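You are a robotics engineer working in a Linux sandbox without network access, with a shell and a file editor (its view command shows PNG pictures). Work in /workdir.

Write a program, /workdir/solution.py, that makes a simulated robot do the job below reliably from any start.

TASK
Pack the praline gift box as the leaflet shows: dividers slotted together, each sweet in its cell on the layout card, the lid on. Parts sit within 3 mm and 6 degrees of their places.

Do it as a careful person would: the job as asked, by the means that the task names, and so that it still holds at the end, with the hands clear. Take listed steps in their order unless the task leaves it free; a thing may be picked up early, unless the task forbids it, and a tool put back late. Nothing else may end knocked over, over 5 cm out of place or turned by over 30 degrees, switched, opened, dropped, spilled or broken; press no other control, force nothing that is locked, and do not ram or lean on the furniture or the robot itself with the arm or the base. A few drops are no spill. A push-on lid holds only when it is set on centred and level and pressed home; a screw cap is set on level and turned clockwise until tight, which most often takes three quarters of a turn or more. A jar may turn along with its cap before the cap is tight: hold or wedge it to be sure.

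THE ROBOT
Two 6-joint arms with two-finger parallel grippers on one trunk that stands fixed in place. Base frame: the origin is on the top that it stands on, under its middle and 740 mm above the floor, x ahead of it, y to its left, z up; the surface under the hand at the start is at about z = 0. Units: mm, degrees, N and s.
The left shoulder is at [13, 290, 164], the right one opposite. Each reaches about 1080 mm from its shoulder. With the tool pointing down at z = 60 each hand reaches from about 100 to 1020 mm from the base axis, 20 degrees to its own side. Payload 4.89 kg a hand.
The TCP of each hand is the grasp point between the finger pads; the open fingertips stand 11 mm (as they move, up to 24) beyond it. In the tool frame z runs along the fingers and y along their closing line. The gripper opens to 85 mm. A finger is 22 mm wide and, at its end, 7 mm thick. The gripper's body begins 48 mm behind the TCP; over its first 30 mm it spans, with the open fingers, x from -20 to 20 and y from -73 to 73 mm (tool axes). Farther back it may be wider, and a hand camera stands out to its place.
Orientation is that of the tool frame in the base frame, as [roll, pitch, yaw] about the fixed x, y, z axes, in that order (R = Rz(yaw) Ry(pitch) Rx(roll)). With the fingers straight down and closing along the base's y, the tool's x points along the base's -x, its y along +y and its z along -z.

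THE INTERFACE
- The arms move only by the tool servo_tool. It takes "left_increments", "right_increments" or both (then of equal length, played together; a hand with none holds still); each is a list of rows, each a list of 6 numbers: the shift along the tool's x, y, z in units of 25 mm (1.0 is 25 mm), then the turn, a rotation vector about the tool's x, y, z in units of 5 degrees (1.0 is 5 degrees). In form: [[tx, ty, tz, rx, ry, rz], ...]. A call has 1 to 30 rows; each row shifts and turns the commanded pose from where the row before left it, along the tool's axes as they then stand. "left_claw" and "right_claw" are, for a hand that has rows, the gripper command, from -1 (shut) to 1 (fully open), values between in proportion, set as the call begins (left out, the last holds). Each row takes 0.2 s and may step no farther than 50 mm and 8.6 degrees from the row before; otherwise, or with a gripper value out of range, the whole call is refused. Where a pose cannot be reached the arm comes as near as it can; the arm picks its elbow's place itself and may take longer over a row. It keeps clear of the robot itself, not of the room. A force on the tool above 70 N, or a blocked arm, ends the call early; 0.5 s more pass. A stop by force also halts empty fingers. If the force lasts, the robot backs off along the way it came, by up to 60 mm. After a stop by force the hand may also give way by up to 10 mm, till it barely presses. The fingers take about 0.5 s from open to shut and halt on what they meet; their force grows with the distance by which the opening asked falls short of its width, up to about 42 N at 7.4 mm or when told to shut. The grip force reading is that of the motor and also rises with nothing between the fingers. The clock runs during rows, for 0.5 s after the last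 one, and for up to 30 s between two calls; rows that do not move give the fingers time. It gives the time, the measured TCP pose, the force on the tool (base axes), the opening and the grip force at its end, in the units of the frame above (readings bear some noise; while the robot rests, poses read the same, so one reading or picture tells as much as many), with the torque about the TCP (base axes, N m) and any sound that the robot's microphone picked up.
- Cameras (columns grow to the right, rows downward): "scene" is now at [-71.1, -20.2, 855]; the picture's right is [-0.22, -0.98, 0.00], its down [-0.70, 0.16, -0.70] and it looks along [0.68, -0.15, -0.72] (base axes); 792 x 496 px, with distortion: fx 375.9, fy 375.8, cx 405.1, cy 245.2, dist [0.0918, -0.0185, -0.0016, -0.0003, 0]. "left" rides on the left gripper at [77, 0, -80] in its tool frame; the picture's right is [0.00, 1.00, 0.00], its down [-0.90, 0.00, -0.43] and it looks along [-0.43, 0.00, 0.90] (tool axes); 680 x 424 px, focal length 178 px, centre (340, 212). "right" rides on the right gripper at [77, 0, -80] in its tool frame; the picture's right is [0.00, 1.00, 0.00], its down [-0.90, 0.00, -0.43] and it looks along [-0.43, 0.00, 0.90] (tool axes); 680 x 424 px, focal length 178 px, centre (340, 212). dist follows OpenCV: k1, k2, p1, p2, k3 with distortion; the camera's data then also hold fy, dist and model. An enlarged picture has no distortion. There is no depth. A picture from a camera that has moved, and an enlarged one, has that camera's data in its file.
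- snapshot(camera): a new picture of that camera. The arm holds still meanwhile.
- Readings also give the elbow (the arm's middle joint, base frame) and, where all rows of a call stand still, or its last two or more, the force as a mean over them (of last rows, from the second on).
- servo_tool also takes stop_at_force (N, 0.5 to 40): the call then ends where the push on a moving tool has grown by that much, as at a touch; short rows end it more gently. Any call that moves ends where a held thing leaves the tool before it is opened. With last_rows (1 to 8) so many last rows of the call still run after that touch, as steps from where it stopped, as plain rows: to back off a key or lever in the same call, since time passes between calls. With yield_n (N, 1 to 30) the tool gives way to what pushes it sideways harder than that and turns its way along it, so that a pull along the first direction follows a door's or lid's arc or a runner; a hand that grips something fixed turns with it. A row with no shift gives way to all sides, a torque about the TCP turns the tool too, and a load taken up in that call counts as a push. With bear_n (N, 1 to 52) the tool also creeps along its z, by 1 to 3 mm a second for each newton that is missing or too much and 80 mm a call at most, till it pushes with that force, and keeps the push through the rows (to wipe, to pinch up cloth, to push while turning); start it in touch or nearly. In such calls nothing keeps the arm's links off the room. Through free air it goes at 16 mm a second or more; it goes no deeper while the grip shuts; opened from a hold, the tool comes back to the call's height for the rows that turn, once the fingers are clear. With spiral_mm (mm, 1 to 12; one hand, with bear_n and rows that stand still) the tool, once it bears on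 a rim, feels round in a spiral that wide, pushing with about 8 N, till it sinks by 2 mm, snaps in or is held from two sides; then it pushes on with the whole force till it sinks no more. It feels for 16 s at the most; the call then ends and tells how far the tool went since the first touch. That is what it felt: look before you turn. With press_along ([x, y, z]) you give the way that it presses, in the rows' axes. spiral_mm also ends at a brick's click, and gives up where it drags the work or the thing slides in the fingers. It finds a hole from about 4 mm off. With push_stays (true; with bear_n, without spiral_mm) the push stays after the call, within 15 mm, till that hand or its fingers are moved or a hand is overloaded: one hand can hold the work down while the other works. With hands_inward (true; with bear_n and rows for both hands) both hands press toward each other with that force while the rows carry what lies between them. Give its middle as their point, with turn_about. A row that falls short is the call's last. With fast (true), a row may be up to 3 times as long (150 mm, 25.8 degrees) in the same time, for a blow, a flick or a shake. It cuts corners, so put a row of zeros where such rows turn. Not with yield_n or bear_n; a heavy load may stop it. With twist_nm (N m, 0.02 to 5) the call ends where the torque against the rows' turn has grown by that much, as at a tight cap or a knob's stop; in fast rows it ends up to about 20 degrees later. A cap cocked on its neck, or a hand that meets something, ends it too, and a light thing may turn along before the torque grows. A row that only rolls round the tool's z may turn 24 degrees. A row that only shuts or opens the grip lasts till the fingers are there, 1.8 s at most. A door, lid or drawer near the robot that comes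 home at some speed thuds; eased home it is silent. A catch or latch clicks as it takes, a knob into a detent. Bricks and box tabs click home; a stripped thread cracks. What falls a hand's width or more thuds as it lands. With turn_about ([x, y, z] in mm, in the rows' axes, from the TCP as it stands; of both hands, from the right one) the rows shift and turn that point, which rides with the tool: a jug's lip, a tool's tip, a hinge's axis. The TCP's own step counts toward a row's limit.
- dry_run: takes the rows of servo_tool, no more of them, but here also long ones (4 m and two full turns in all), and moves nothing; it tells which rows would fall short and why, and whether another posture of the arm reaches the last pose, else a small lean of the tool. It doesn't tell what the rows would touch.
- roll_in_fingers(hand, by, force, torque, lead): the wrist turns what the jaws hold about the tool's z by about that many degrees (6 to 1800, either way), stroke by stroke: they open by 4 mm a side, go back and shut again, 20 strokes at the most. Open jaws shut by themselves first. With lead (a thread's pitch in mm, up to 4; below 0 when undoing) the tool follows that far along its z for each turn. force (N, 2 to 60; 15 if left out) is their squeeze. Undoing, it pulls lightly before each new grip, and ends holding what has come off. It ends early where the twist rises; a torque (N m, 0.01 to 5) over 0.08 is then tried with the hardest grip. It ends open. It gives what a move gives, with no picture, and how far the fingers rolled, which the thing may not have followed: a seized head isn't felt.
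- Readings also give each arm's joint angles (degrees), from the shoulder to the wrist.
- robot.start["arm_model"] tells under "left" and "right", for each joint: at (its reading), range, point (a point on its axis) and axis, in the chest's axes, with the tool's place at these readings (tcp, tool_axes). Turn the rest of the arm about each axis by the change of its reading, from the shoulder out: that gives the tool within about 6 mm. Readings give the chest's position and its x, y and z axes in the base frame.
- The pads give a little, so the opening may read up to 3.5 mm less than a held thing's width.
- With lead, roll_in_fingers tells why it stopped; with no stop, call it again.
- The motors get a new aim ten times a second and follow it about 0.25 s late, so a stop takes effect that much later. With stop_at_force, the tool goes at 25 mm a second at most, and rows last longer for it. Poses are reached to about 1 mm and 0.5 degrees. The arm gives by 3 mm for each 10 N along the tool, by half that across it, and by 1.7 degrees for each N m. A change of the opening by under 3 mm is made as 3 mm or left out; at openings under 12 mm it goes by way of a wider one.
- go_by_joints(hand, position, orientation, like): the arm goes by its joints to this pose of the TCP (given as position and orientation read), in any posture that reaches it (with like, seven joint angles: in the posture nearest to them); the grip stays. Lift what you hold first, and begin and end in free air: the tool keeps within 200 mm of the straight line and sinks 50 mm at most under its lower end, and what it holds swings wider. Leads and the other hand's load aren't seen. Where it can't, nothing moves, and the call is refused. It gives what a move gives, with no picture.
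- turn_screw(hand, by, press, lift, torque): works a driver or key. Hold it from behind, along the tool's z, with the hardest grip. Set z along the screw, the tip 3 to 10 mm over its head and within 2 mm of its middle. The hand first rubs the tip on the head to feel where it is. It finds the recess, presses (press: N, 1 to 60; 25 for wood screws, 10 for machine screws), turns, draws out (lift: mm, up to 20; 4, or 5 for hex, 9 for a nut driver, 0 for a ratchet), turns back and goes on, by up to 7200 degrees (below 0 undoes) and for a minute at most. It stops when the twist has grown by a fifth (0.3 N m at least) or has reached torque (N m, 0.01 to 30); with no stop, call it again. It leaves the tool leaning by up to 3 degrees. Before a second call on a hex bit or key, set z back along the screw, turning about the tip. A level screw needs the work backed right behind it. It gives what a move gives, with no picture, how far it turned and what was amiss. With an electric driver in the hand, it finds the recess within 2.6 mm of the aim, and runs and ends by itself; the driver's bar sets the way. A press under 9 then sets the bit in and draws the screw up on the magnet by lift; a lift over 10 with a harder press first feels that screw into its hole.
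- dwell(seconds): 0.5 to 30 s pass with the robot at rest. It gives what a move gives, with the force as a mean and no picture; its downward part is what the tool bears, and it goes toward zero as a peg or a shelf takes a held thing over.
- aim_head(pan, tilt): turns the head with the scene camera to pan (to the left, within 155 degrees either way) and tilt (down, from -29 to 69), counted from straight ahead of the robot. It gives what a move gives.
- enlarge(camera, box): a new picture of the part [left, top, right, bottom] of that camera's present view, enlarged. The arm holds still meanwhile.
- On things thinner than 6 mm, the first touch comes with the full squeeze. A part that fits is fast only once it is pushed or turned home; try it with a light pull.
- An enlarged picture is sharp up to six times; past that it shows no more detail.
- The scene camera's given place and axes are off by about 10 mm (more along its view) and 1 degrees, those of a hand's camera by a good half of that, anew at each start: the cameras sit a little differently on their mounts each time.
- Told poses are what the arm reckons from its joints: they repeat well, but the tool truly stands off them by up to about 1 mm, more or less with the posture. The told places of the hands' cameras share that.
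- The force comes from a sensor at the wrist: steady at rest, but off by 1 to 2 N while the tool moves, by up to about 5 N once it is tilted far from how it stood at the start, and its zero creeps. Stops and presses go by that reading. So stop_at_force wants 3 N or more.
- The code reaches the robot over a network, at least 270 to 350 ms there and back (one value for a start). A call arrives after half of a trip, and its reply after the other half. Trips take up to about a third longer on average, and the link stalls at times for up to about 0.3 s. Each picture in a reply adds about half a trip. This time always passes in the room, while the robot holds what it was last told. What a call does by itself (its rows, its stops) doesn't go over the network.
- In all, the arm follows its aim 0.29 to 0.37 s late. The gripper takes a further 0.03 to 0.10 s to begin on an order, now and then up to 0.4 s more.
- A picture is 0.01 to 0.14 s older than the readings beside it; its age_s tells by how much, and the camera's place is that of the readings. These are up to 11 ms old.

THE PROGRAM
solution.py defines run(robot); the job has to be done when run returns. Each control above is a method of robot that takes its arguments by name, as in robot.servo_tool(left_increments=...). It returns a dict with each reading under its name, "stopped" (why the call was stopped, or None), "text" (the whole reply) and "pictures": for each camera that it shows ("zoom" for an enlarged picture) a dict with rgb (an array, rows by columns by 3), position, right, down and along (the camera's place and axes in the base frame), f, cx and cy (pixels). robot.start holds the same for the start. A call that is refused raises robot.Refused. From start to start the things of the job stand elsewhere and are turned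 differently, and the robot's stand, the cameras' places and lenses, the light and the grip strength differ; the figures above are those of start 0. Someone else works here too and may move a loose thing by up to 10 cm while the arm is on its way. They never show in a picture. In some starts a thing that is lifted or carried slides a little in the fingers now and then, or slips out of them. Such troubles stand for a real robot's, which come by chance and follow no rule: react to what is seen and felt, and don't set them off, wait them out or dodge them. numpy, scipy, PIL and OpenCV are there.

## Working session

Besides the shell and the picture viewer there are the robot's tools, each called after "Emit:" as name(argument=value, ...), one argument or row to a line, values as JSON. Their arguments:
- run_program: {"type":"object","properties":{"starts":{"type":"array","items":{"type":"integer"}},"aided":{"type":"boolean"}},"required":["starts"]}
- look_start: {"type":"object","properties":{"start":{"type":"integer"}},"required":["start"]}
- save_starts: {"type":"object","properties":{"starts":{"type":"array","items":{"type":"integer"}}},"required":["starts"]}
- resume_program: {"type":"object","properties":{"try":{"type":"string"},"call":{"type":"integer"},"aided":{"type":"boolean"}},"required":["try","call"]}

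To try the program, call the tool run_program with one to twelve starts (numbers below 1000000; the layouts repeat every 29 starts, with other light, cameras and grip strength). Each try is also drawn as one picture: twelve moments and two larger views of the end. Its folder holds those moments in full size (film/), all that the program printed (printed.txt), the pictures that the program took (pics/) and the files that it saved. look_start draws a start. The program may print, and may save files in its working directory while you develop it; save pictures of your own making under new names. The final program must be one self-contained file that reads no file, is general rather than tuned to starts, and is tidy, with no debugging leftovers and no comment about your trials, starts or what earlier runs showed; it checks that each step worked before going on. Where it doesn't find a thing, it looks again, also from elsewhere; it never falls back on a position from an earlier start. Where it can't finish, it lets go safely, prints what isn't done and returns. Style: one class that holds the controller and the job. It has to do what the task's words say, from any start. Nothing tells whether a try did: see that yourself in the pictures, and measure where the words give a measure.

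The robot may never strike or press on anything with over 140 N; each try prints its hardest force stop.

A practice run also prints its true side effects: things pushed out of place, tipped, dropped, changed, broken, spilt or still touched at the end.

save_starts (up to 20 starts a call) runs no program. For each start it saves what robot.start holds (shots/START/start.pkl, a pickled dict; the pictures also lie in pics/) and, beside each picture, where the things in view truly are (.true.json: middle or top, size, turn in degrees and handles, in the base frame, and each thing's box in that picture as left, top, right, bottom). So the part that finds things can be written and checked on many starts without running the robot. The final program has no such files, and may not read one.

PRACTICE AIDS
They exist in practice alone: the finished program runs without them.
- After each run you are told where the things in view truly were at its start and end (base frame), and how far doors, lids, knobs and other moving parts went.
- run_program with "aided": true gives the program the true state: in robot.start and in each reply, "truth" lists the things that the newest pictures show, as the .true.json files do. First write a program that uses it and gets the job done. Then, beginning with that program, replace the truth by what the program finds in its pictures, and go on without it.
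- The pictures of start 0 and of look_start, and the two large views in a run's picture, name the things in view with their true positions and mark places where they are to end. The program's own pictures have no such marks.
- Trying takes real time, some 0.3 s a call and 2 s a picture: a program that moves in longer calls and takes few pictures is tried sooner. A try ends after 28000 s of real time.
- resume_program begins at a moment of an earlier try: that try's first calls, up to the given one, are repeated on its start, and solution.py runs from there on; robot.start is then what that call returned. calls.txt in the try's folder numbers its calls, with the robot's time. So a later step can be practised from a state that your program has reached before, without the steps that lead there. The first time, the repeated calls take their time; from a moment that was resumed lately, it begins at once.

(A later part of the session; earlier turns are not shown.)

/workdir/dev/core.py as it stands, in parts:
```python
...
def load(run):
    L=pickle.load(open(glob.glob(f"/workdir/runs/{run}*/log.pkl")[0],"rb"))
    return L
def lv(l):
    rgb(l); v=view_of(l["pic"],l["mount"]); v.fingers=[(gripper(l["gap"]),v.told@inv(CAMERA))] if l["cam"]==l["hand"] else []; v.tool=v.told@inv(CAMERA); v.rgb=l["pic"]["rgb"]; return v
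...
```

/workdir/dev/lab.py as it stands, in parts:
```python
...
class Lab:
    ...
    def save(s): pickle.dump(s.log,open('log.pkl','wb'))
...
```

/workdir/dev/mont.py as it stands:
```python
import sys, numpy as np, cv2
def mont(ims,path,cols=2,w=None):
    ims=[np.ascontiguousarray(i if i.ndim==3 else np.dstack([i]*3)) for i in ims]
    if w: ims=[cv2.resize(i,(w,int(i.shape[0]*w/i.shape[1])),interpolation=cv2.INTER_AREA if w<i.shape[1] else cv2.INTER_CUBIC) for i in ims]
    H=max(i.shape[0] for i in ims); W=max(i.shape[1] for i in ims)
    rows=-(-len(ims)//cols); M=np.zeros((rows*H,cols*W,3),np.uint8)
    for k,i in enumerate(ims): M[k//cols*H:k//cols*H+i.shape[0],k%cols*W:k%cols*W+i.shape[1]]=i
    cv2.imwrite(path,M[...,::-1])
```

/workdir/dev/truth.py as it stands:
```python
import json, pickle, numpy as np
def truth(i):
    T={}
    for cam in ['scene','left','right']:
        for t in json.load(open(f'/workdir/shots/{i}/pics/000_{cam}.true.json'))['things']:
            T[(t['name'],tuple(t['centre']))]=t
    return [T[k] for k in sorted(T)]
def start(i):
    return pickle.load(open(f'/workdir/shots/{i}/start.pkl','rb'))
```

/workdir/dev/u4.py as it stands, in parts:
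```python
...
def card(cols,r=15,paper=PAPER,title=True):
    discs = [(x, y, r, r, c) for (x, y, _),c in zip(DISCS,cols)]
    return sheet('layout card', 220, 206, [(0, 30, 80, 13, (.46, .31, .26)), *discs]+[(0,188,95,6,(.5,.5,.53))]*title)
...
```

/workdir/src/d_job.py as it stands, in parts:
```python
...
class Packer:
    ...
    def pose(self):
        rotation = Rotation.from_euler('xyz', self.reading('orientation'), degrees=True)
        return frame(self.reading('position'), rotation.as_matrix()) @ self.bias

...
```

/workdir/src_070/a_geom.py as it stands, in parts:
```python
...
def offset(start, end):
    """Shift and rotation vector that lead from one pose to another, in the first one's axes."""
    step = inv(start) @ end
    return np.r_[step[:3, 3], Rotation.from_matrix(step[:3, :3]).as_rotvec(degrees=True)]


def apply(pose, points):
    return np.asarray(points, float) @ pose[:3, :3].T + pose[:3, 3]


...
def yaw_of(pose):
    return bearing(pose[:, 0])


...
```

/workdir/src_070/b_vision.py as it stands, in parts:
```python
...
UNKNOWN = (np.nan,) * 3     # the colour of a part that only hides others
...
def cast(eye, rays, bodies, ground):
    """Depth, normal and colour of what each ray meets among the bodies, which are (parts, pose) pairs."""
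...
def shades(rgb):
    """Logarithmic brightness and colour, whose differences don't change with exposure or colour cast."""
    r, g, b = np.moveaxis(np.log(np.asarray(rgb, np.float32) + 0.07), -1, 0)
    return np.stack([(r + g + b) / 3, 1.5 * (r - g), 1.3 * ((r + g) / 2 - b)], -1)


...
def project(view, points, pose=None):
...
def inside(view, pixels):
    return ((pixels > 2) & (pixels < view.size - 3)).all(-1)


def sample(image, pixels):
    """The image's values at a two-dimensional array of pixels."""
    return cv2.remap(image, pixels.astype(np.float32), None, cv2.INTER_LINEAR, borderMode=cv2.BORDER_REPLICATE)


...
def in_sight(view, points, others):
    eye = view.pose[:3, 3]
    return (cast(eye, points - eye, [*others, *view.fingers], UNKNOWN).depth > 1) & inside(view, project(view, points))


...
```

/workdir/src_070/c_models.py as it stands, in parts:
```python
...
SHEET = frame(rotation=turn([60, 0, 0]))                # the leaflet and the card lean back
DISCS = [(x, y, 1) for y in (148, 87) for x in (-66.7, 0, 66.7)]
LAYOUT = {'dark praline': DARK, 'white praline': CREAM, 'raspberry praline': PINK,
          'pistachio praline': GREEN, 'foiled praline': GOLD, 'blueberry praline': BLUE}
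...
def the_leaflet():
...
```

```bash
cd /workdir; cat runs/071_start212/trace.txt | cut -c1-200; cat /tmp/a.txt; cat dev/showlog.py; cat runs/070_start212/printed.txt
```

```text
[10 #4] spot box 0.95+-0.95 err [-5.9 -6.8  0.   0.3]; 0.95+-0.95 err [-5.9 -6.8  0.   0.3]
[11 #5]   recog box 1.00+-1.00 err [-6.  -6.9  0.   0.3]
[12 #6] measure box 1 True 0.73 moved [0.1 0.3 0.  0.1] err [-5.9 -6.5  0.   0.4] 
[12 #6] face box [0.88 0.   0.44 0.04] err [-5.9 -6.5  0.   0.4]
[14 #7] spot layout card 0.68+0.89 err [-8.  -6.   0.  -1.2]; 0.59+0.82 err [-8.8 -6.8  0.  -2.1]
[15 #8]   recog layout card 0.64+0.81 err [-7.4 -5.1  0.  -0.7]
[15 #8] spot leaflet 0.94+0.63 err [-6.1 -8.1  0.  -0.3]; 0.74+0.57 err [-7.  -6.1  0.  -1.8]
[16 #9]   recog leaflet 0.93+0.54 err [-6.7 -8.7  0.  -0.2]
[28 #15] face box [0.95 0.   0.5  0.01] err [-5.9 -6.5  0.   0.4]
[28 #15] face box [0.95 0.49] err [-0.3  0.7  1.2  0.3]
[28 #15] measure box 1 True 0.99 moved [-0. -0.  0.  0.] err [-0.3  0.7  1.2  0.3] 
[28 #15] measure box 1 True 0.76 moved [ 0.   0.1  0.  -0. ] err [-0.3  0.7  1.2  0.3] 
[28 #15] measure box 1 True 0.85 moved [ 0. -0.  0. -0.] err [-0.2  0.7  1.2  0.3] 
[28 #15] measure box 1 True 0.89 moved [ 0.1 -0.1  0.  -0. ] err [-0.1  0.6  1.2  0.3] 
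[28 #15] measure box 1 True 0.95 moved [-0.2  0.   0.   0. ] err [-0.3  0.6  1.2  0.3] 
[28 #15] measure box 1 True 0.99 moved [0.1 0.  0.  0. ] err [-0.2  0.7  1.2  0.3] 
[28 #15] mount [-2.33  6.36 -1.86 -0.49 -0.21 -0.14] table 1.19
[28 #15]   recog layout card 0.47+0.68 err [-5.   4.9  1.2 -0.4]
[30 #16] spot layout card 0.60+0.20 err [ 403.4 -270.1    1.2  114.4]; 0.62+0.18 err [ 355.  -392.6    1.2    8.2]
[31 #17]   recog layout card 0.58+0.14 err [ 403.4 -270.1    1.2  115. ]
[32 #18]   recog layout card 0.52+0.06 err [ 370.9 -354.5    1.2   84.6]
[33 #19]   recog layout card 0.63+0.18 err [ 321.2 -344.2    1.2   55.4]
[35 #20] spot layout card 0.60+0.17 err [ 356.6 -393.8    1.2    8.7]; 0.50+0.24 err [ 328.1 -310.1    1.2  -48.6]
[36 #21]   recog layout card 0.57+0.10 err [ 355.6 -393.9    1.2    8.2]
[37 #22]   recog layout card 0.52+0.12 err [ 328.4 -309.5    1.2  -49.2]
[38 #23]   recog layout card 0.53+0.17 err [ 100.9 -260.3    1.2 -108.3]
[40 #24] spot layout card 0.94+0.81 err [-8.2  7.   1.2  0.2]; 0.89+0.82 err [-8.2  7.2  1.2  0.2]
[41 #25]   recog layout card 0.93+0.73 err [-8.1  7.5  1.2  0.4]
[41 #25]   recog leaflet 0.86+0.68 err [-0.3  2.5  1.2 -0.5]
[43 #26] spot mat 0.89+0.97 ; 0.63+0.35 
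[44 #27]   recog mat 0.88+0.77 
[44 #27] spot rack 0.84+0.89 ; 0.74+0.37 
[45 #28]   recog rack 0.82+0.85 
[45 #28] spot lid 0.94+0.85 err [-2.7 -0.6  1.2  0.1]; 0.67+0.86 err [-2.7 -0.6  1.2  0.1]
[46 #29]   recog lid 0.93+0.85 err [-2.3  0.   1.2  0.1]
[48 #30] spot raspberry praline 0.90+0.95 err [-2.   0.4  1.2 -0. ]; 0.81+0.95 err [-2.   0.4  1.2 -0. ]
[49 #31]   recog raspberry praline 0.87+0.94 err [-2.1  0.2  1.2 -0. ]
[49 #31] spot pistachio praline 0.72+0.87 err [-1.9  0.5  1.2 -0. ]; 0.59+0.24 err [-452.2  -47.2    1.2   -0. ]
[50 #32]   recog pistachio praline 0.79+0.88 err [-1.8  0.6  1.2 -0. ]
[50 #32] spot blueberry praline 0.93+0.89 err [ -2.1   0.7   1.2 -11.2]; 0.69+0.83 err [ -2.    0.7   1.2 -10. ]
[51 #33]   recog blueberry praline 0.93+0.96 err [-1.8  0.5  1.2 -0.4]
211 12 True [-0.81  0.13 -1.22  0.    0.    0.16] [-3.92 -6.51 -1.76  0.85 -0.17 -0.42] 21
211 18 True [-0.82  0.13 -1.21  0.    0.    0.16] [-3.92 -6.5  -1.76  0.85 -0.17 -0.42] 23
211 24 True [-0.82  0.13 -1.21  0.    0.    0.16] [-3.93 -6.49 -1.76  0.85 -0.17 -0.42] 31
210 12 True [-1.17 -0.17 -1.61  0.    0.   -0.03] [ 1.64  0.82 11.97 -0.3   0.24  0.05] 32
210 18 True [-1.17 -0.17 -1.6   0.    0.   -0.02] [ 1.64  0.82 11.97 -0.3   0.24  0.05] 23
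210 24 True [-1.17 -0.17 -1.6   0.    0.   -0.02] [ 1.63  0.81 11.96 -0.3   0.24  0.05] 43
212 12 True [-0.29  0.8   0.34  0.    0.    0.41] [-1.78  6.13 -1.11 -0.46 -0.33 -0.3 ] 21
212 18 True [-0.29  0.8   0.34  0.    0.    0.41] [-1.78  6.12 -1.11 -0.46 -0.33 -0.3 ] 28
212 24 True [-0.28  0.81  0.34  0.    0.    0.41] [-1.76  6.14 -1.09 -0.46 -0.33 -0.3 ] 23
213 12 True [1.52 0.05 0.08 0.   0.   0.26] [ 3.18 -1.35  3.63 -0.18  0.31 -0.6 ] 24
213 18 True [1.52 0.05 0.08 0.   0.   0.26] [ 3.17 -1.37  3.64 -0.19  0.31 -0.6 ] 23
213 24 True [1.52 0.06 0.07 0.   0.   0.26] [ 3.17 -1.37  3.64 -0.19  0.31 -0.6 ] 22
214 12 True [-0.23  0.1  -0.54  0.    0.    0.23] [ 5.42 -2.83  4.16  0.15 -0.16 -0.24] 20
214 18 True [-0.23  0.1  -0.53  0.    0.    0.23] [ 5.42 -2.82  4.16  0.16 -0.16 -0.24] 22
214 24 True [-0.23  0.1  -0.54  0.    0.    0.23] [ 5.42 -2.83  4.16  0.16 -0.16 -0.23] 22
215 12 True [-0.1  -0.55 -0.09  0.    0.    0.13] [-0.47 -1.48 -4.15  0.2  -0.3   0.21] 22
215 18 True [-0.1  -0.55 -0.09  0.    0.    0.13] [-0.47 -1.47 -4.15  0.2  -0.3   0.21] 22
215 24 True [-0.1  -0.55 -0.09  0.    0.    0.13] [-0.47 -1.49 -4.15  0.2  -0.3   0.21] 23
216 12 True [ 0.18 -0.76 -0.48  0.    0.   -0.02] [-3.07 -2.78 -6.2   0.33  0.99  0.27] 25
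216 18 True [ 0.18 -0.77 -0.49  0.    0.   -0.02] [-3.07 -2.78 -6.19  0.33  0.99  0.27] 23
216 24 True [ 0.18 -0.76 -0.49  0.    0.   -0.02] [-3.07 -2.78 -6.2   0.33  0.99  0.27] 26
217 12 True [ 0.89 -1.89  0.35  0.    0.   -0.03] [2.58 1.43 2.18 0.36 0.29 0.15] 24
217 18 True [ 0.88 -1.89  0.35  0.    0.   -0.04] [2.56 1.42 2.19 0.36 0.3  0.16] 23
217 24 True [ 0.88 -1.89  0.35  0.    0.   -0.04] [2.57 1.43 2.19 0.36 0.3  0.16] 20
218 12 True [ 0.35 -0.18 -1.08  0.    0.   -0.1 ] [-2.8  -7.03  8.15  0.66 -0.1   0.72] 22
218 18 True [ 0.36 -0.19 -1.08  0.    0.   -0.1 ] [-2.79 -7.02  8.15  0.66 -0.1   0.72] 22
218 24 True [ 0.36 -0.19 -1.08  0.    0.   -0.09] [-2.8  -7.03  8.15  0.66 -0.1   0.72] 23
219 12 True [ 1.39 -0.59 -0.14  0.    0.   -0.6 ] [-3.7   1.   -2.35 -0.54  0.18 -0.61] 21
219 18 True [ 1.39 -0.59 -0.13  0.    0.   -0.6 ] [-3.71  1.02 -2.36 -0.54  0.18 -0.61] 22
219 24 True [ 1.39 -0.58 -0.13  0.    0.   -0.6 ] [-3.7   1.01 -2.36 -0.54  0.18 -0.61] 15
220 12 True [-0.32 -0.57  1.26  0.    0.    0.29] [-2.87  3.73 -2.47 -0.06 -0.01  0.1 ] 15
220 18 True [-0.32 -0.57  1.26  0.    0.    0.28] [-2.87  3.73 -2.46 -0.05 -0.01  0.11] 15
220 24 True [-0.32 -0.57  1.27  0.    0.    0.28] [-2.87  3.72 -2.47 -0.06 -0.01  0.11] 16
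221 12 True [-0.75  0.9   0.19  0.    0.    0.19] [ 2.4   0.87 -7.14 -0.32  0.39  0.26] 14
221 18 True [-0.75  0.9   0.18  0.    0.    0.19] [ 2.4   0.87 -7.13 -0.32  0.39  0.27] 16
221 24 True [-0.74  0.9   0.19  0.    0.    0.19] [ 2.39  0.87 -7.14 -0.32  0.39  0.27] 16
import sys,pickle,glob
sys.path.insert(0,'/workdir/dev')
from mont import *
def rgb(l):
    p=l['pic']
    if p['rgb'] is None: p['rgb']=np.ascontiguousarray(cv2.imdecode(p['png'],1)[...,::-1])
    return p['rgb']
if __name__=='__main__':
    run=sys.argv[1]; sel=sys.argv[2].split(',')
    S=[]
    for f in sorted(glob.glob(f'/workdir/runs/{run}*/log.pkl')):
        L=pickle.load(open(f,'rb'))
        for i,l in enumerate(L):
            if any(s=='all' or s==l['tag'] or s==str(i+1) or ('-' in s and int(s.split('-')[0])<=i+1<=int(s.split('-')[1])) or s==l['tag']+':'+l.get('cur','')[:4] for s in sel): S.append((f.split('/')[-2][9:],i+1,l))
    cols=int(sys.argv[3]) if len(sys.argv)>3 else 3; W=min(680,1680//cols); H=W*424//680; ims=[]
    for n,i,l in S[:40]:
        im=rgb(l); k=min(W/im.shape[1],H/im.shape[0]); im=cv2.resize(im,None,fx=k,fy=k,interpolation=cv2.INTER_AREA)
        cv2.putText(im,f"{n}#{i} {l['tag']}",(3,14),0,.5,(255,0,0),1); ims.append(im)
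    mont(ims,'/workdir/dev/a.png',cols); print([rgb(l).shape[:2] for _,_,l in S[:40]])
Trying again: the fingers met something over the dark praline.
Trying again: the fingers met something over the dark praline.
Trying again: the fingers met something over the dark praline.
The box is packed and its lid is on.
```

```bash
cd /workdir/dev; python3 showlog.py 071_start212 7,8,24,25,34-38 3; python3 - <<'E'
exec(open('core.py').read())
L=load('071_start212')
for i in range(33,38):
    l=L[i]; v=lv(l); P=dict(l['poses']); card=P['layout card']; discs=apply(card@SHEET,DISCS)
    print(i+1,v.pose[:3,3],offset(np.eye(4),v.tool)[:3],yaw_of(v.tool),inside(v,project(v,discs))*1,(cast(v.pose[:3,3],discs-v.pose[:3,3],v.fingers,UNKNOWN).depth>1)*1,(cast(v.pose[:3,3],discs-v.pose[:3,3],[(the_leaflet().looks,P['leaflet'])],UNKNOWN).depth>1)*1)
print(card[:3,3],yaw_of(card))
E
```

```text
[(424, 680), (424, 680), (424, 680), (424, 680), (424, 680), (424, 680), (424, 680), (424, 680), (424, 680)]
34 [885.16 168.66 340.9 ] [828.35 212.69 256.31] -39.579470232352925 [0 1 1 1 1 1] [1 1 1 1 1 1] [1 1 1 1 1 1]
35 [884.96 169.68 340.72] [817.96 142.49 256.5 ] 20.26164652192157 [1 1 1 1 1 1] [1 0 0 1 1 1] [1 1 1 1 1 1]
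36 [884.96 169.87 340.72] [817.98 142.63 256.5 ] 20.302678686719158 [1 1 1 1 1 1] [1 0 0 1 1 1] [1 1 1 1 1 1]
37 [885.12 168.67 341.87] [818.91 141.52 257.02] 20.31298207188934 [1 1 1 1 1 1] [1 0 0 1 1 1] [1 1 1 1 1 1]
38 [885.66 168.57 341.42] [818.69 141.26 257.21] 20.33164191667503 [1 1 1 1 1 1] [1 0 0 1 1 1] [1 1 1 1 1 1]
[827.24  41.06   1.19] 155.37333799172902
```

View /workdir/dev/a.png

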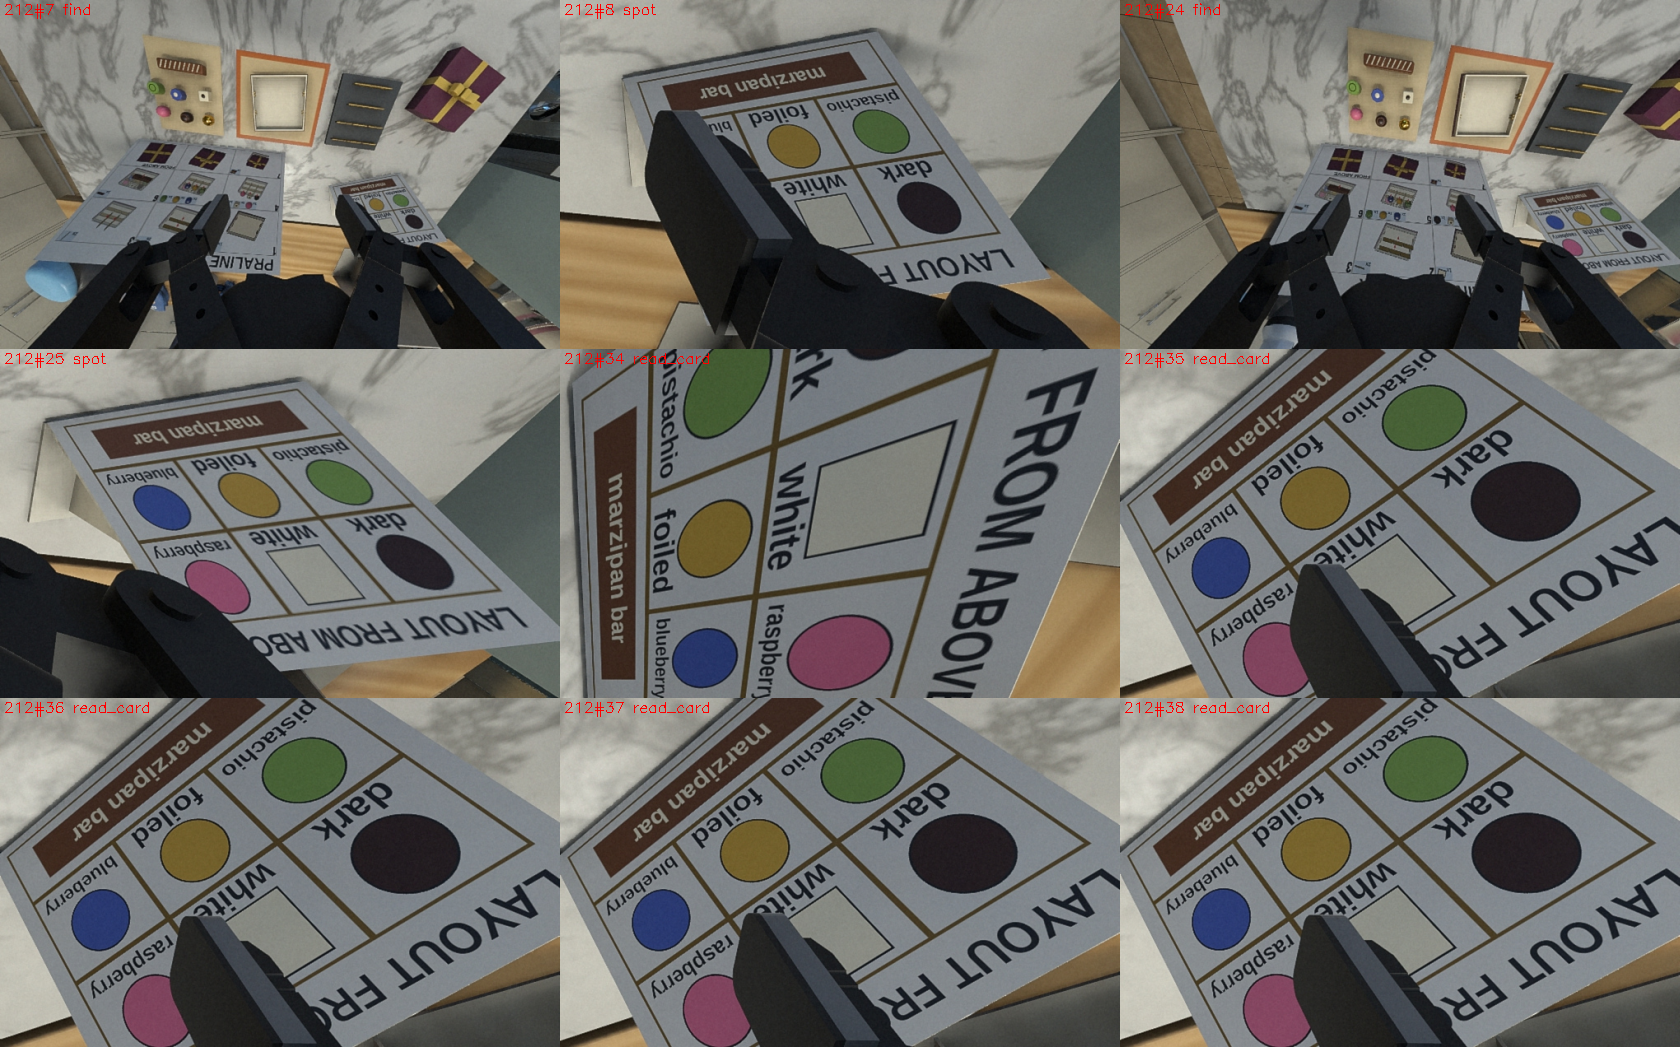

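```bash
cd /workdir/dev; cat > z4.py <<'E'
exec(open('core.py').read())
names=list(LAYOUT); printed=shades([LAYOUT[n] for n in names])
SP=np.array(DISCS)[:,None]+[(0,0,0),(8,0,0),(-8,0,0),(0,8,0),(0,-8,0)]
for f in sorted(glob.glob('/workdir/runs/069*/log.pkl')+glob.glob('/workdir/runs/071*/log.pkl')+glob.glob('/workdir/runs/054*/log.pkl')):
    L=pickle.load(open(f,'rb')); out=[]
    rc=[i for i,l in enumerate(L) if l['tag']=='read_card']
    if not rc: continue
    P=dict(L[rc[0]]['poses']); spots=apply(P['layout card']@SHEET,SP)
    first=[i for i,l in enumerate(L) if 'layout card' in dict(l['poses'])][0]-1
    for i in [first,rc[0]]:
        l=dict(L[i],mount=L[rc[0]]['mount']); v=lv(l)
        shown=in_sight(v,spots.reshape(-1,3),[(the_leaflet().looks,P['leaflet'])]).reshape(6,-1).all(1)
        seen=np.median(sample(v.shades,project(v,spots)),axis=1)
        costs=norm((seen-seen.mean(0))[:,None]-(printed-printed.mean(0)),axis=2)
        out.append(f"{shown*1} {linear_sum_assignment(costs)[1]} worst {np.diag(costs).max():.2f} nearest-wrong {(costs+9*np.eye(6)).min():.2f}")
    print(f.split('/')[-2],len(rc),' | '.join(out))
E
python3 z4.py; python3 - <<'E'
import glob,json,numpy as np
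for f in sorted(glob.glob('/workdir/runs/070_start212/pics/*zoom.json')):
    p=json.load(open(f))
    if np.hypot(p['position'][0]-533,p['position'][1]-512)<140: print(f[-13:-10],p['position'],np.round(p['along'],2),end=' ; ')
E
```

```text
054_start111 1 [1 0 0 1 1 1] [0 1 2 3 4 5] worst 0.19 nearest-wrong 0.61 | [1 1 1 1 1 1] [0 1 2 3 4 5] worst 0.20 nearest-wrong 0.62
054_start130 1 [1 1 1 1 1 1] [0 1 2 3 4 5] worst 0.21 nearest-wrong 0.65 | [1 1 1 1 1 1] [0 1 2 3 4 5] worst 0.22 nearest-wrong 0.63
054_start141 2 [1 0 0 1 1 0] [2 1 0 3 4 5] worst 1.07 nearest-wrong 0.46 | [0 1 1 0 1 1] [0 1 2 3 4 5] worst 1.16 nearest-wrong 0.21
054_start142 1 [0 0 0 1 1 0] [0 1 2 3 4 5] worst 0.86 nearest-wrong 0.47 | [1 1 1 1 1 1] [0 1 2 3 4 5] worst 0.21 nearest-wrong 0.65
054_start144 2 [1 1 0 1 1 1] [0 1 2 3 4 5] worst 0.26 nearest-wrong 0.66 | [0 1 1 0 1 1] [0 1 2 3 4 5] worst 1.15 nearest-wrong 0.20
054_start145 1 [1 1 1 1 1 1] [0 1 2 3 4 5] worst 0.17 nearest-wrong 0.64 | [1 1 1 1 1 1] [0 1 2 3 4 5] worst 0.18 nearest-wrong 0.63
054_start148 1 [1 1 1 1 1 1] [0 1 2 3 4 5] worst 0.18 nearest-wrong 0.66 | [1 1 1 1 1 1] [0 1 2 3 4 5] worst 0.19 nearest-wrong 0.66
054_start152 1 [1 1 0 1 1 1] [0 1 2 3 4 5] worst 0.17 nearest-wrong 0.66 | [1 1 1 1 1 1] [0 1 2 3 4 5] worst 0.21 nearest-wrong 0.63
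054_start155 1 [1 0 0 1 1 1] [2 1 0 3 4 5] worst 0.92 nearest-wrong 0.39 | [1 1 1 1 1 1] [0 1 2 3 4 5] worst 0.19 nearest-wrong 0.64
054_start163 1 [1 1 1 1 1 1] [0 1 2 3 4 5] worst 0.24 nearest-wrong 0.64 | [1 1 1 1 1 1] [0 1 2 3 4 5] worst 0.25 nearest-wrong 0.62
069_start200 1 [0 0 0 1 0 0] [0 1 2 3 4 5] worst 0.83 nearest-wrong 0.46 | [1 1 1 1 1 1] [0 1 2 3 4 5] worst 0.23 nearest-wrong 0.64
069_start202 3 [1 1 0 1 1 0] [0 1 2 3 4 5] worst 0.25 nearest-wrong 0.62 | [0 1 1 1 1 1] [0 1 2 3 4 5] worst 1.12 nearest-wrong 0.24
069_start203 1 [1 1 1 1 1 1] [0 1 2 3 4 5] worst 0.16 nearest-wrong 0.66 | [1 1 1 1 1 1] [0 1 2 3 4 5] worst 0.17 nearest-wrong 0.65
069_start204 1 [1 1 1 1 1 1] [0 1 2 3 4 5] worst 0.15 nearest-wrong 0.65 | [1 1 1 1 1 1] [0 1 2 3 4 5] worst 0.19 nearest-wrong 0.66
069_start205 1 [1 1 1 1 1 1] [0 1 2 3 4 5] worst 0.26 nearest-wrong 0.63 | [1 1 1 1 1 1] [0 1 2 3 4 5] worst 0.26 nearest-wrong 0.64
069_start206 1 [1 1 1 1 1 1] [0 1 2 3 4 5] worst 0.19 nearest-wrong 0.67 | [1 1 1 1 1 1] [0 1 2 3 4 5] worst 0.19 nearest-wrong 0.65
069_start207 1 [0 0 0 0 0 0] [0 1 2 3 4 5] worst 0.76 nearest-wrong 0.33 | [1 1 1 1 1 1] [0 1 2 3 4 5] worst 0.20 nearest-wrong 0.62
069_start208 1 [0 0 0 1 1 1] [0 1 2 3 4 5] worst 0.20 nearest-wrong 0.66 | [1 1 1 1 1 1] [0 1 2 3 4 5] worst 0.21 nearest-wrong 0.66
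069_start209 1 [1 1 0 1 1 1] [0 1 2 3 4 5] worst 0.23 nearest-wrong 0.65 | [1 1 1 1 1 1] [0 1 2 3 4 5] worst 0.22 nearest-wrong 0.64
071_start211 1 [1 1 1 1 1 1] [0 1 2 3 4 5] worst 0.18 nearest-wrong 0.67 | [1 1 1 1 1 1] [0 1 2 3 4 5] worst 0.17 nearest-wrong 0.63
071_start212 5 [0 0 0 1 0 0] [2 1 0 3 4 5] worst 1.04 nearest-wrong 0.35 | [0 1 1 0 1 1] [0 1 2 3 4 5] worst 1.14 nearest-wrong 0.21
071_start221 1 [1 1 1 1 1 1] [0 1 2 3 4 5] worst 0.27 nearest-wrong 0.63 | [1 1 1 1 1 1] [0 1 2 3 4 5] worst 0.25 nearest-wrong 0.62
053 [596.3, 515.9, 376.2] [-0.26 -0.34 -0.9 ] ; 054 [596.4, 515.9, 376.1] [-0.26 -0.34 -0.9 ] ; 074 [533.1, 561.2, 276.0] [-0.26 -0.34 -0.9 ] ; 075 [533.1, 561.2, 276.0] [-0.26 -0.34 -0.9 ] ; 076 [533.1, 561.2, 276.0] [-0.26 -0.34 -0.9 ] ; 077 [533.1, 561.2, 276.0] [-0.26 -0.34 -0.9 ] ; 078 [533.1, 561.2, 276.0] [-0.26 -0.34 -0.9 ] ; 079 [533.1, 561.2, 276.0] [-0.26 -0.34 -0.9 ] ; 081 [533.1, 561.2, 276.0] [-0.26 -0.34 -0.9 ] ; 082 [533.1, 561.2, 276.0] [-0.26 -0.34 -0.9 ] ; 084 [574.4, 546.7, 296.8] [-0.26 -0.34 -0.9 ] ; 230 [494.8, 534.0, 185.6] [ 0.26  0.34 -0.9 ] ; 232 [564.3, 479.7, 184.5] [ 0.26  0.34 -0.9 ] ; 234 [467.6, 472.0, 151.7] [ 0.37  0.22 -0.9 ] ; 241 [472.5, 604.6, 177.1] [ 0.37  0.21 -0.9 ] ; 243 [582.9, 415.8, 176.2] [ 0.37  0.22 -0.9 ] ; 245 [628.4, 561.7, 177.1] [-0.21  0.37 -0.9 ] ; 247 [432.7, 456.3, 177.1] [ 0.37  0.22 -0.9 ] ; 250 [471.8, 606.7, 181.2] [ 0.37  0.21 -0.9 ] ; 252 [582.1, 418.3, 181.8] [ 0.37  0.21 -0.9 ] ; 254 [628.5, 561.2, 181.5] [-0.21  0.37 -0.9 ] ; 256 [434.1, 453.4, 181.6] [ 0.21  0.38 -0.9 ] ; 258 [474.4, 462.0, 150.8] [ 0.33  0.27 -0.9 ] ; 266 [457.1, 593.9, 176.1] [ 0.33  0.27 -0.9 ] ; 268 [599.3, 425.3, 176.4] [ 0.33  0.27 -0.9 ] ; 270 [619.3, 577.2, 176.7] [-0.28  0.33 -0.9 ] ; 272 [444.8, 438.1, 182.6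] [ 0.25  0.36 -0.9 ] ; 275 [619.1, 577.9, 182.4] [-0.28  0.33 -0.9 ] ; 277 [468.2, 594.9, 181.9] [-0.43  0.03 -0.9 ] ; 280 [605.0, 434.1, 183.0] [ 0.18 -0.39 -0.9 ] ; 289 [644.2, 513.7, 176.7] [ 0.39  0.18 -0.9 ] ; 297 [601.4, 551.8, 177.1] [-0.19  0.39 -0.9 ] ; 299 [430.1, 461.1, 182.3] [ 0.24  0.36 -0.9 ] ; 302 [632.4, 553.4, 183.2] [-0.18  0.39 -0.9 ] ; 304 [492.1, 610.4, 182.5] [-0.42 -0.08 -0.9 ] ; 306 [582.4, 407.2, 182.8] [-0.27  0.33 -0.9 ] ; 308 [467.2, 471.8, 150.3] [ 0.37  0.23 -0.9 ] ; 318 [470.0, 604.0, 176.8] [ 0.36  0.23 -0.9 ] ; 320 [584.7, 417.3, 177.5] [ 0.37  0.23 -0.9 ] ; 322 [627.3, 563.3, 176.7] [-0.22  0.36 -0.9 ] ; 324 [435.7, 452.9, 177.0] [ 0.36  0.22 -0.9 ] ; 326 [469.5, 605.4, 182.8] [ 0.36  0.22 -0.9 ] ; 328 [584.7, 418.2, 182.7] [ 0.36  0.23 -0.9 ] ; 330 [628.6, 564.3, 182.6] [-0.23  0.36 -0.9 ] ; 333 [435.8, 451.4, 182.1] [ 0.29  0.32 -0.9 ] ; 335 [484.8, 452.2, 150.5] [ 0.26  0.34 -0.9 ] ; 356 [574.7, 542.1, 184.5] [ 0.29  0.32 -0.9 ] ; 358 [638.7, 481.2, 183.5] [ 0.29  0.31 -0.9 ] ; 360 [558.9, 456.3, 151.7] [ 0.29  0.32 -0.9 ] ; 381 [456.3, 580.4, 184.7] [ 0.26  0.35 -0.9 ] ; 383 [526.4, 528.7, 184.4] [ 0.26  0.34 -0.9 ] ; 385 [430.8, 518.0, 150.8] [ 0.37  0.22 -0.9 ] ; 402 [502.9, 635.9, 185.1] [ 0.37  0.21 -0.9 ] ; 404 [546.8, 558.5, 184.0] [ 0.37  0.21 -0.9 ] ; 406 [454.2, 597.6, 149.8] [ 0.43 -0.   -0.9 ] ; 422 [566.6, 518.9, 185.0] [ 0.43  0.   -0.9 ] ; 424 [566.2, 428.2, 184.2] [ 0.43  0.   -0.9 ] ; 426 [505.7, 433.5, 150.8] [ 0.37  0.21 -0.9 ] ; 444 [523.7, 584.6, 184.9] [ 0.31  0.3  -0.9 ] ; 446 [587.3, 520.6, 184.6] [ 0.31  0.3  -0.9 ] ; 448 [566.5, 558.5, 296.6] [-0.26 -0.34 -0.9 ] ; 449 [566.5, 558.5, 296.5] [-0.26 -0.34 -0.9 ] ; 451 [563.9, 522.3, 185.0] [ 0.11 -0.42 -0.9 ] ; 453 [500.8, 585.8, 183.6] [ 0.11 -0.42 -0.9 ] ; 455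 [460.3, 519.6, 150.6] [ 0.4   0.16 -0.9 ] ; 475 [581.3, 557.7, 206.8] [ 0.3  -0.31 -0.9 ] ; 477 [562.0, 638.5, 150.0] [ 0.3  -0.31 -0.9 ] ; 528 [629.2, 473.2, 128.8] [ 0.65 -0.5  -0.57] ; 
```

```bash
cd /workdir/dev; cat > z1.py <<'E'
from PIL import Image,ImageDraw
import glob,sys
ks=sys.argv[2].split(','); W=Image.new('RGB',(4*420,(len(ks)+3)//4*262))
for k,n in enumerate(ks):
    im=Image.open(f'/workdir/runs/{sys.argv[1]}/pics/{n}_zoom.png').convert('RGB'); im.thumbnail((420,262)); ImageDraw.Draw(im).text((3,3),n,(255,0,0)); W.paste(im,((k%4)*420,(k//4)*262))
W.save('a.png')
E
python3 z1.py 070_start212 230,232,234,241,250,258,266,275,308,318,326,335; ls ../runs/070_start212/pics | sed -n '/^228/,/^345/p' | grep png | cut -c1-3 | tr '\n' ' '; sed -n 160,222p ../runs/070_start212/calls.txt | awk '{printf "%s:%s%s ",$1,$2,substr($4,1,1)}'
```

```text
228 230 232 234 241 243 245 247 250 252 254 256 258 266 268 270 272 275 277 280 282 284 287 289 291 293 295 297 299 302 304 306 308 318 320 322 324 326 328 330 333 335 343 346 352 354 356 358 360 366 369 371 377 379 381 383 385 393 398 400 402 404 406 412 418 420 422 424 426 432 434 439 442 444 446 448 449 451 453 455 463 469 471 473 475 477 485 491 493 495 498 500 508 510 512 514 516 526 528 534 536 160:315.4s 161:315.7e 162:319.4s 163:319.7e 164:321.5s 165:321.8e 166:328.5s 167:328.9e 168:330.2s 169:331.7s 170:333.2s 171:335.3s 172:337.2s 173:338.8s 174:342.7s 175:343.0e 176:344.4s 177:345.9s 178:347.4s 179:348.9s 180:350.4s 181:352.0s 182:353.5s 183:355.0s 184:355.3e 185:356.7s 186:358.2s 187:359.7s 188:360.1e 189:366.5s 190:368.2s 191:369.7s 192:371.6s 193:372.0e 194:374.8s 195:375.1e 196:379.0s 197:379.3e 198:380.9s 199:381.2e 200:383.6s 201:383.9e 202:385.2s 203:387.2s 204:389.8s 205:391.3s 206:394.1s 207:394.5e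 208:397.8s 209:398.1e 210:401.7s 211:402.0e 212:405.6s 213:405.9e 214:411.4s 215:411.7e 216:414.7s 217:415.0e 218:419.4s 219:419.8e 220:422.5s 221:422.8e 222:430.6s 
```

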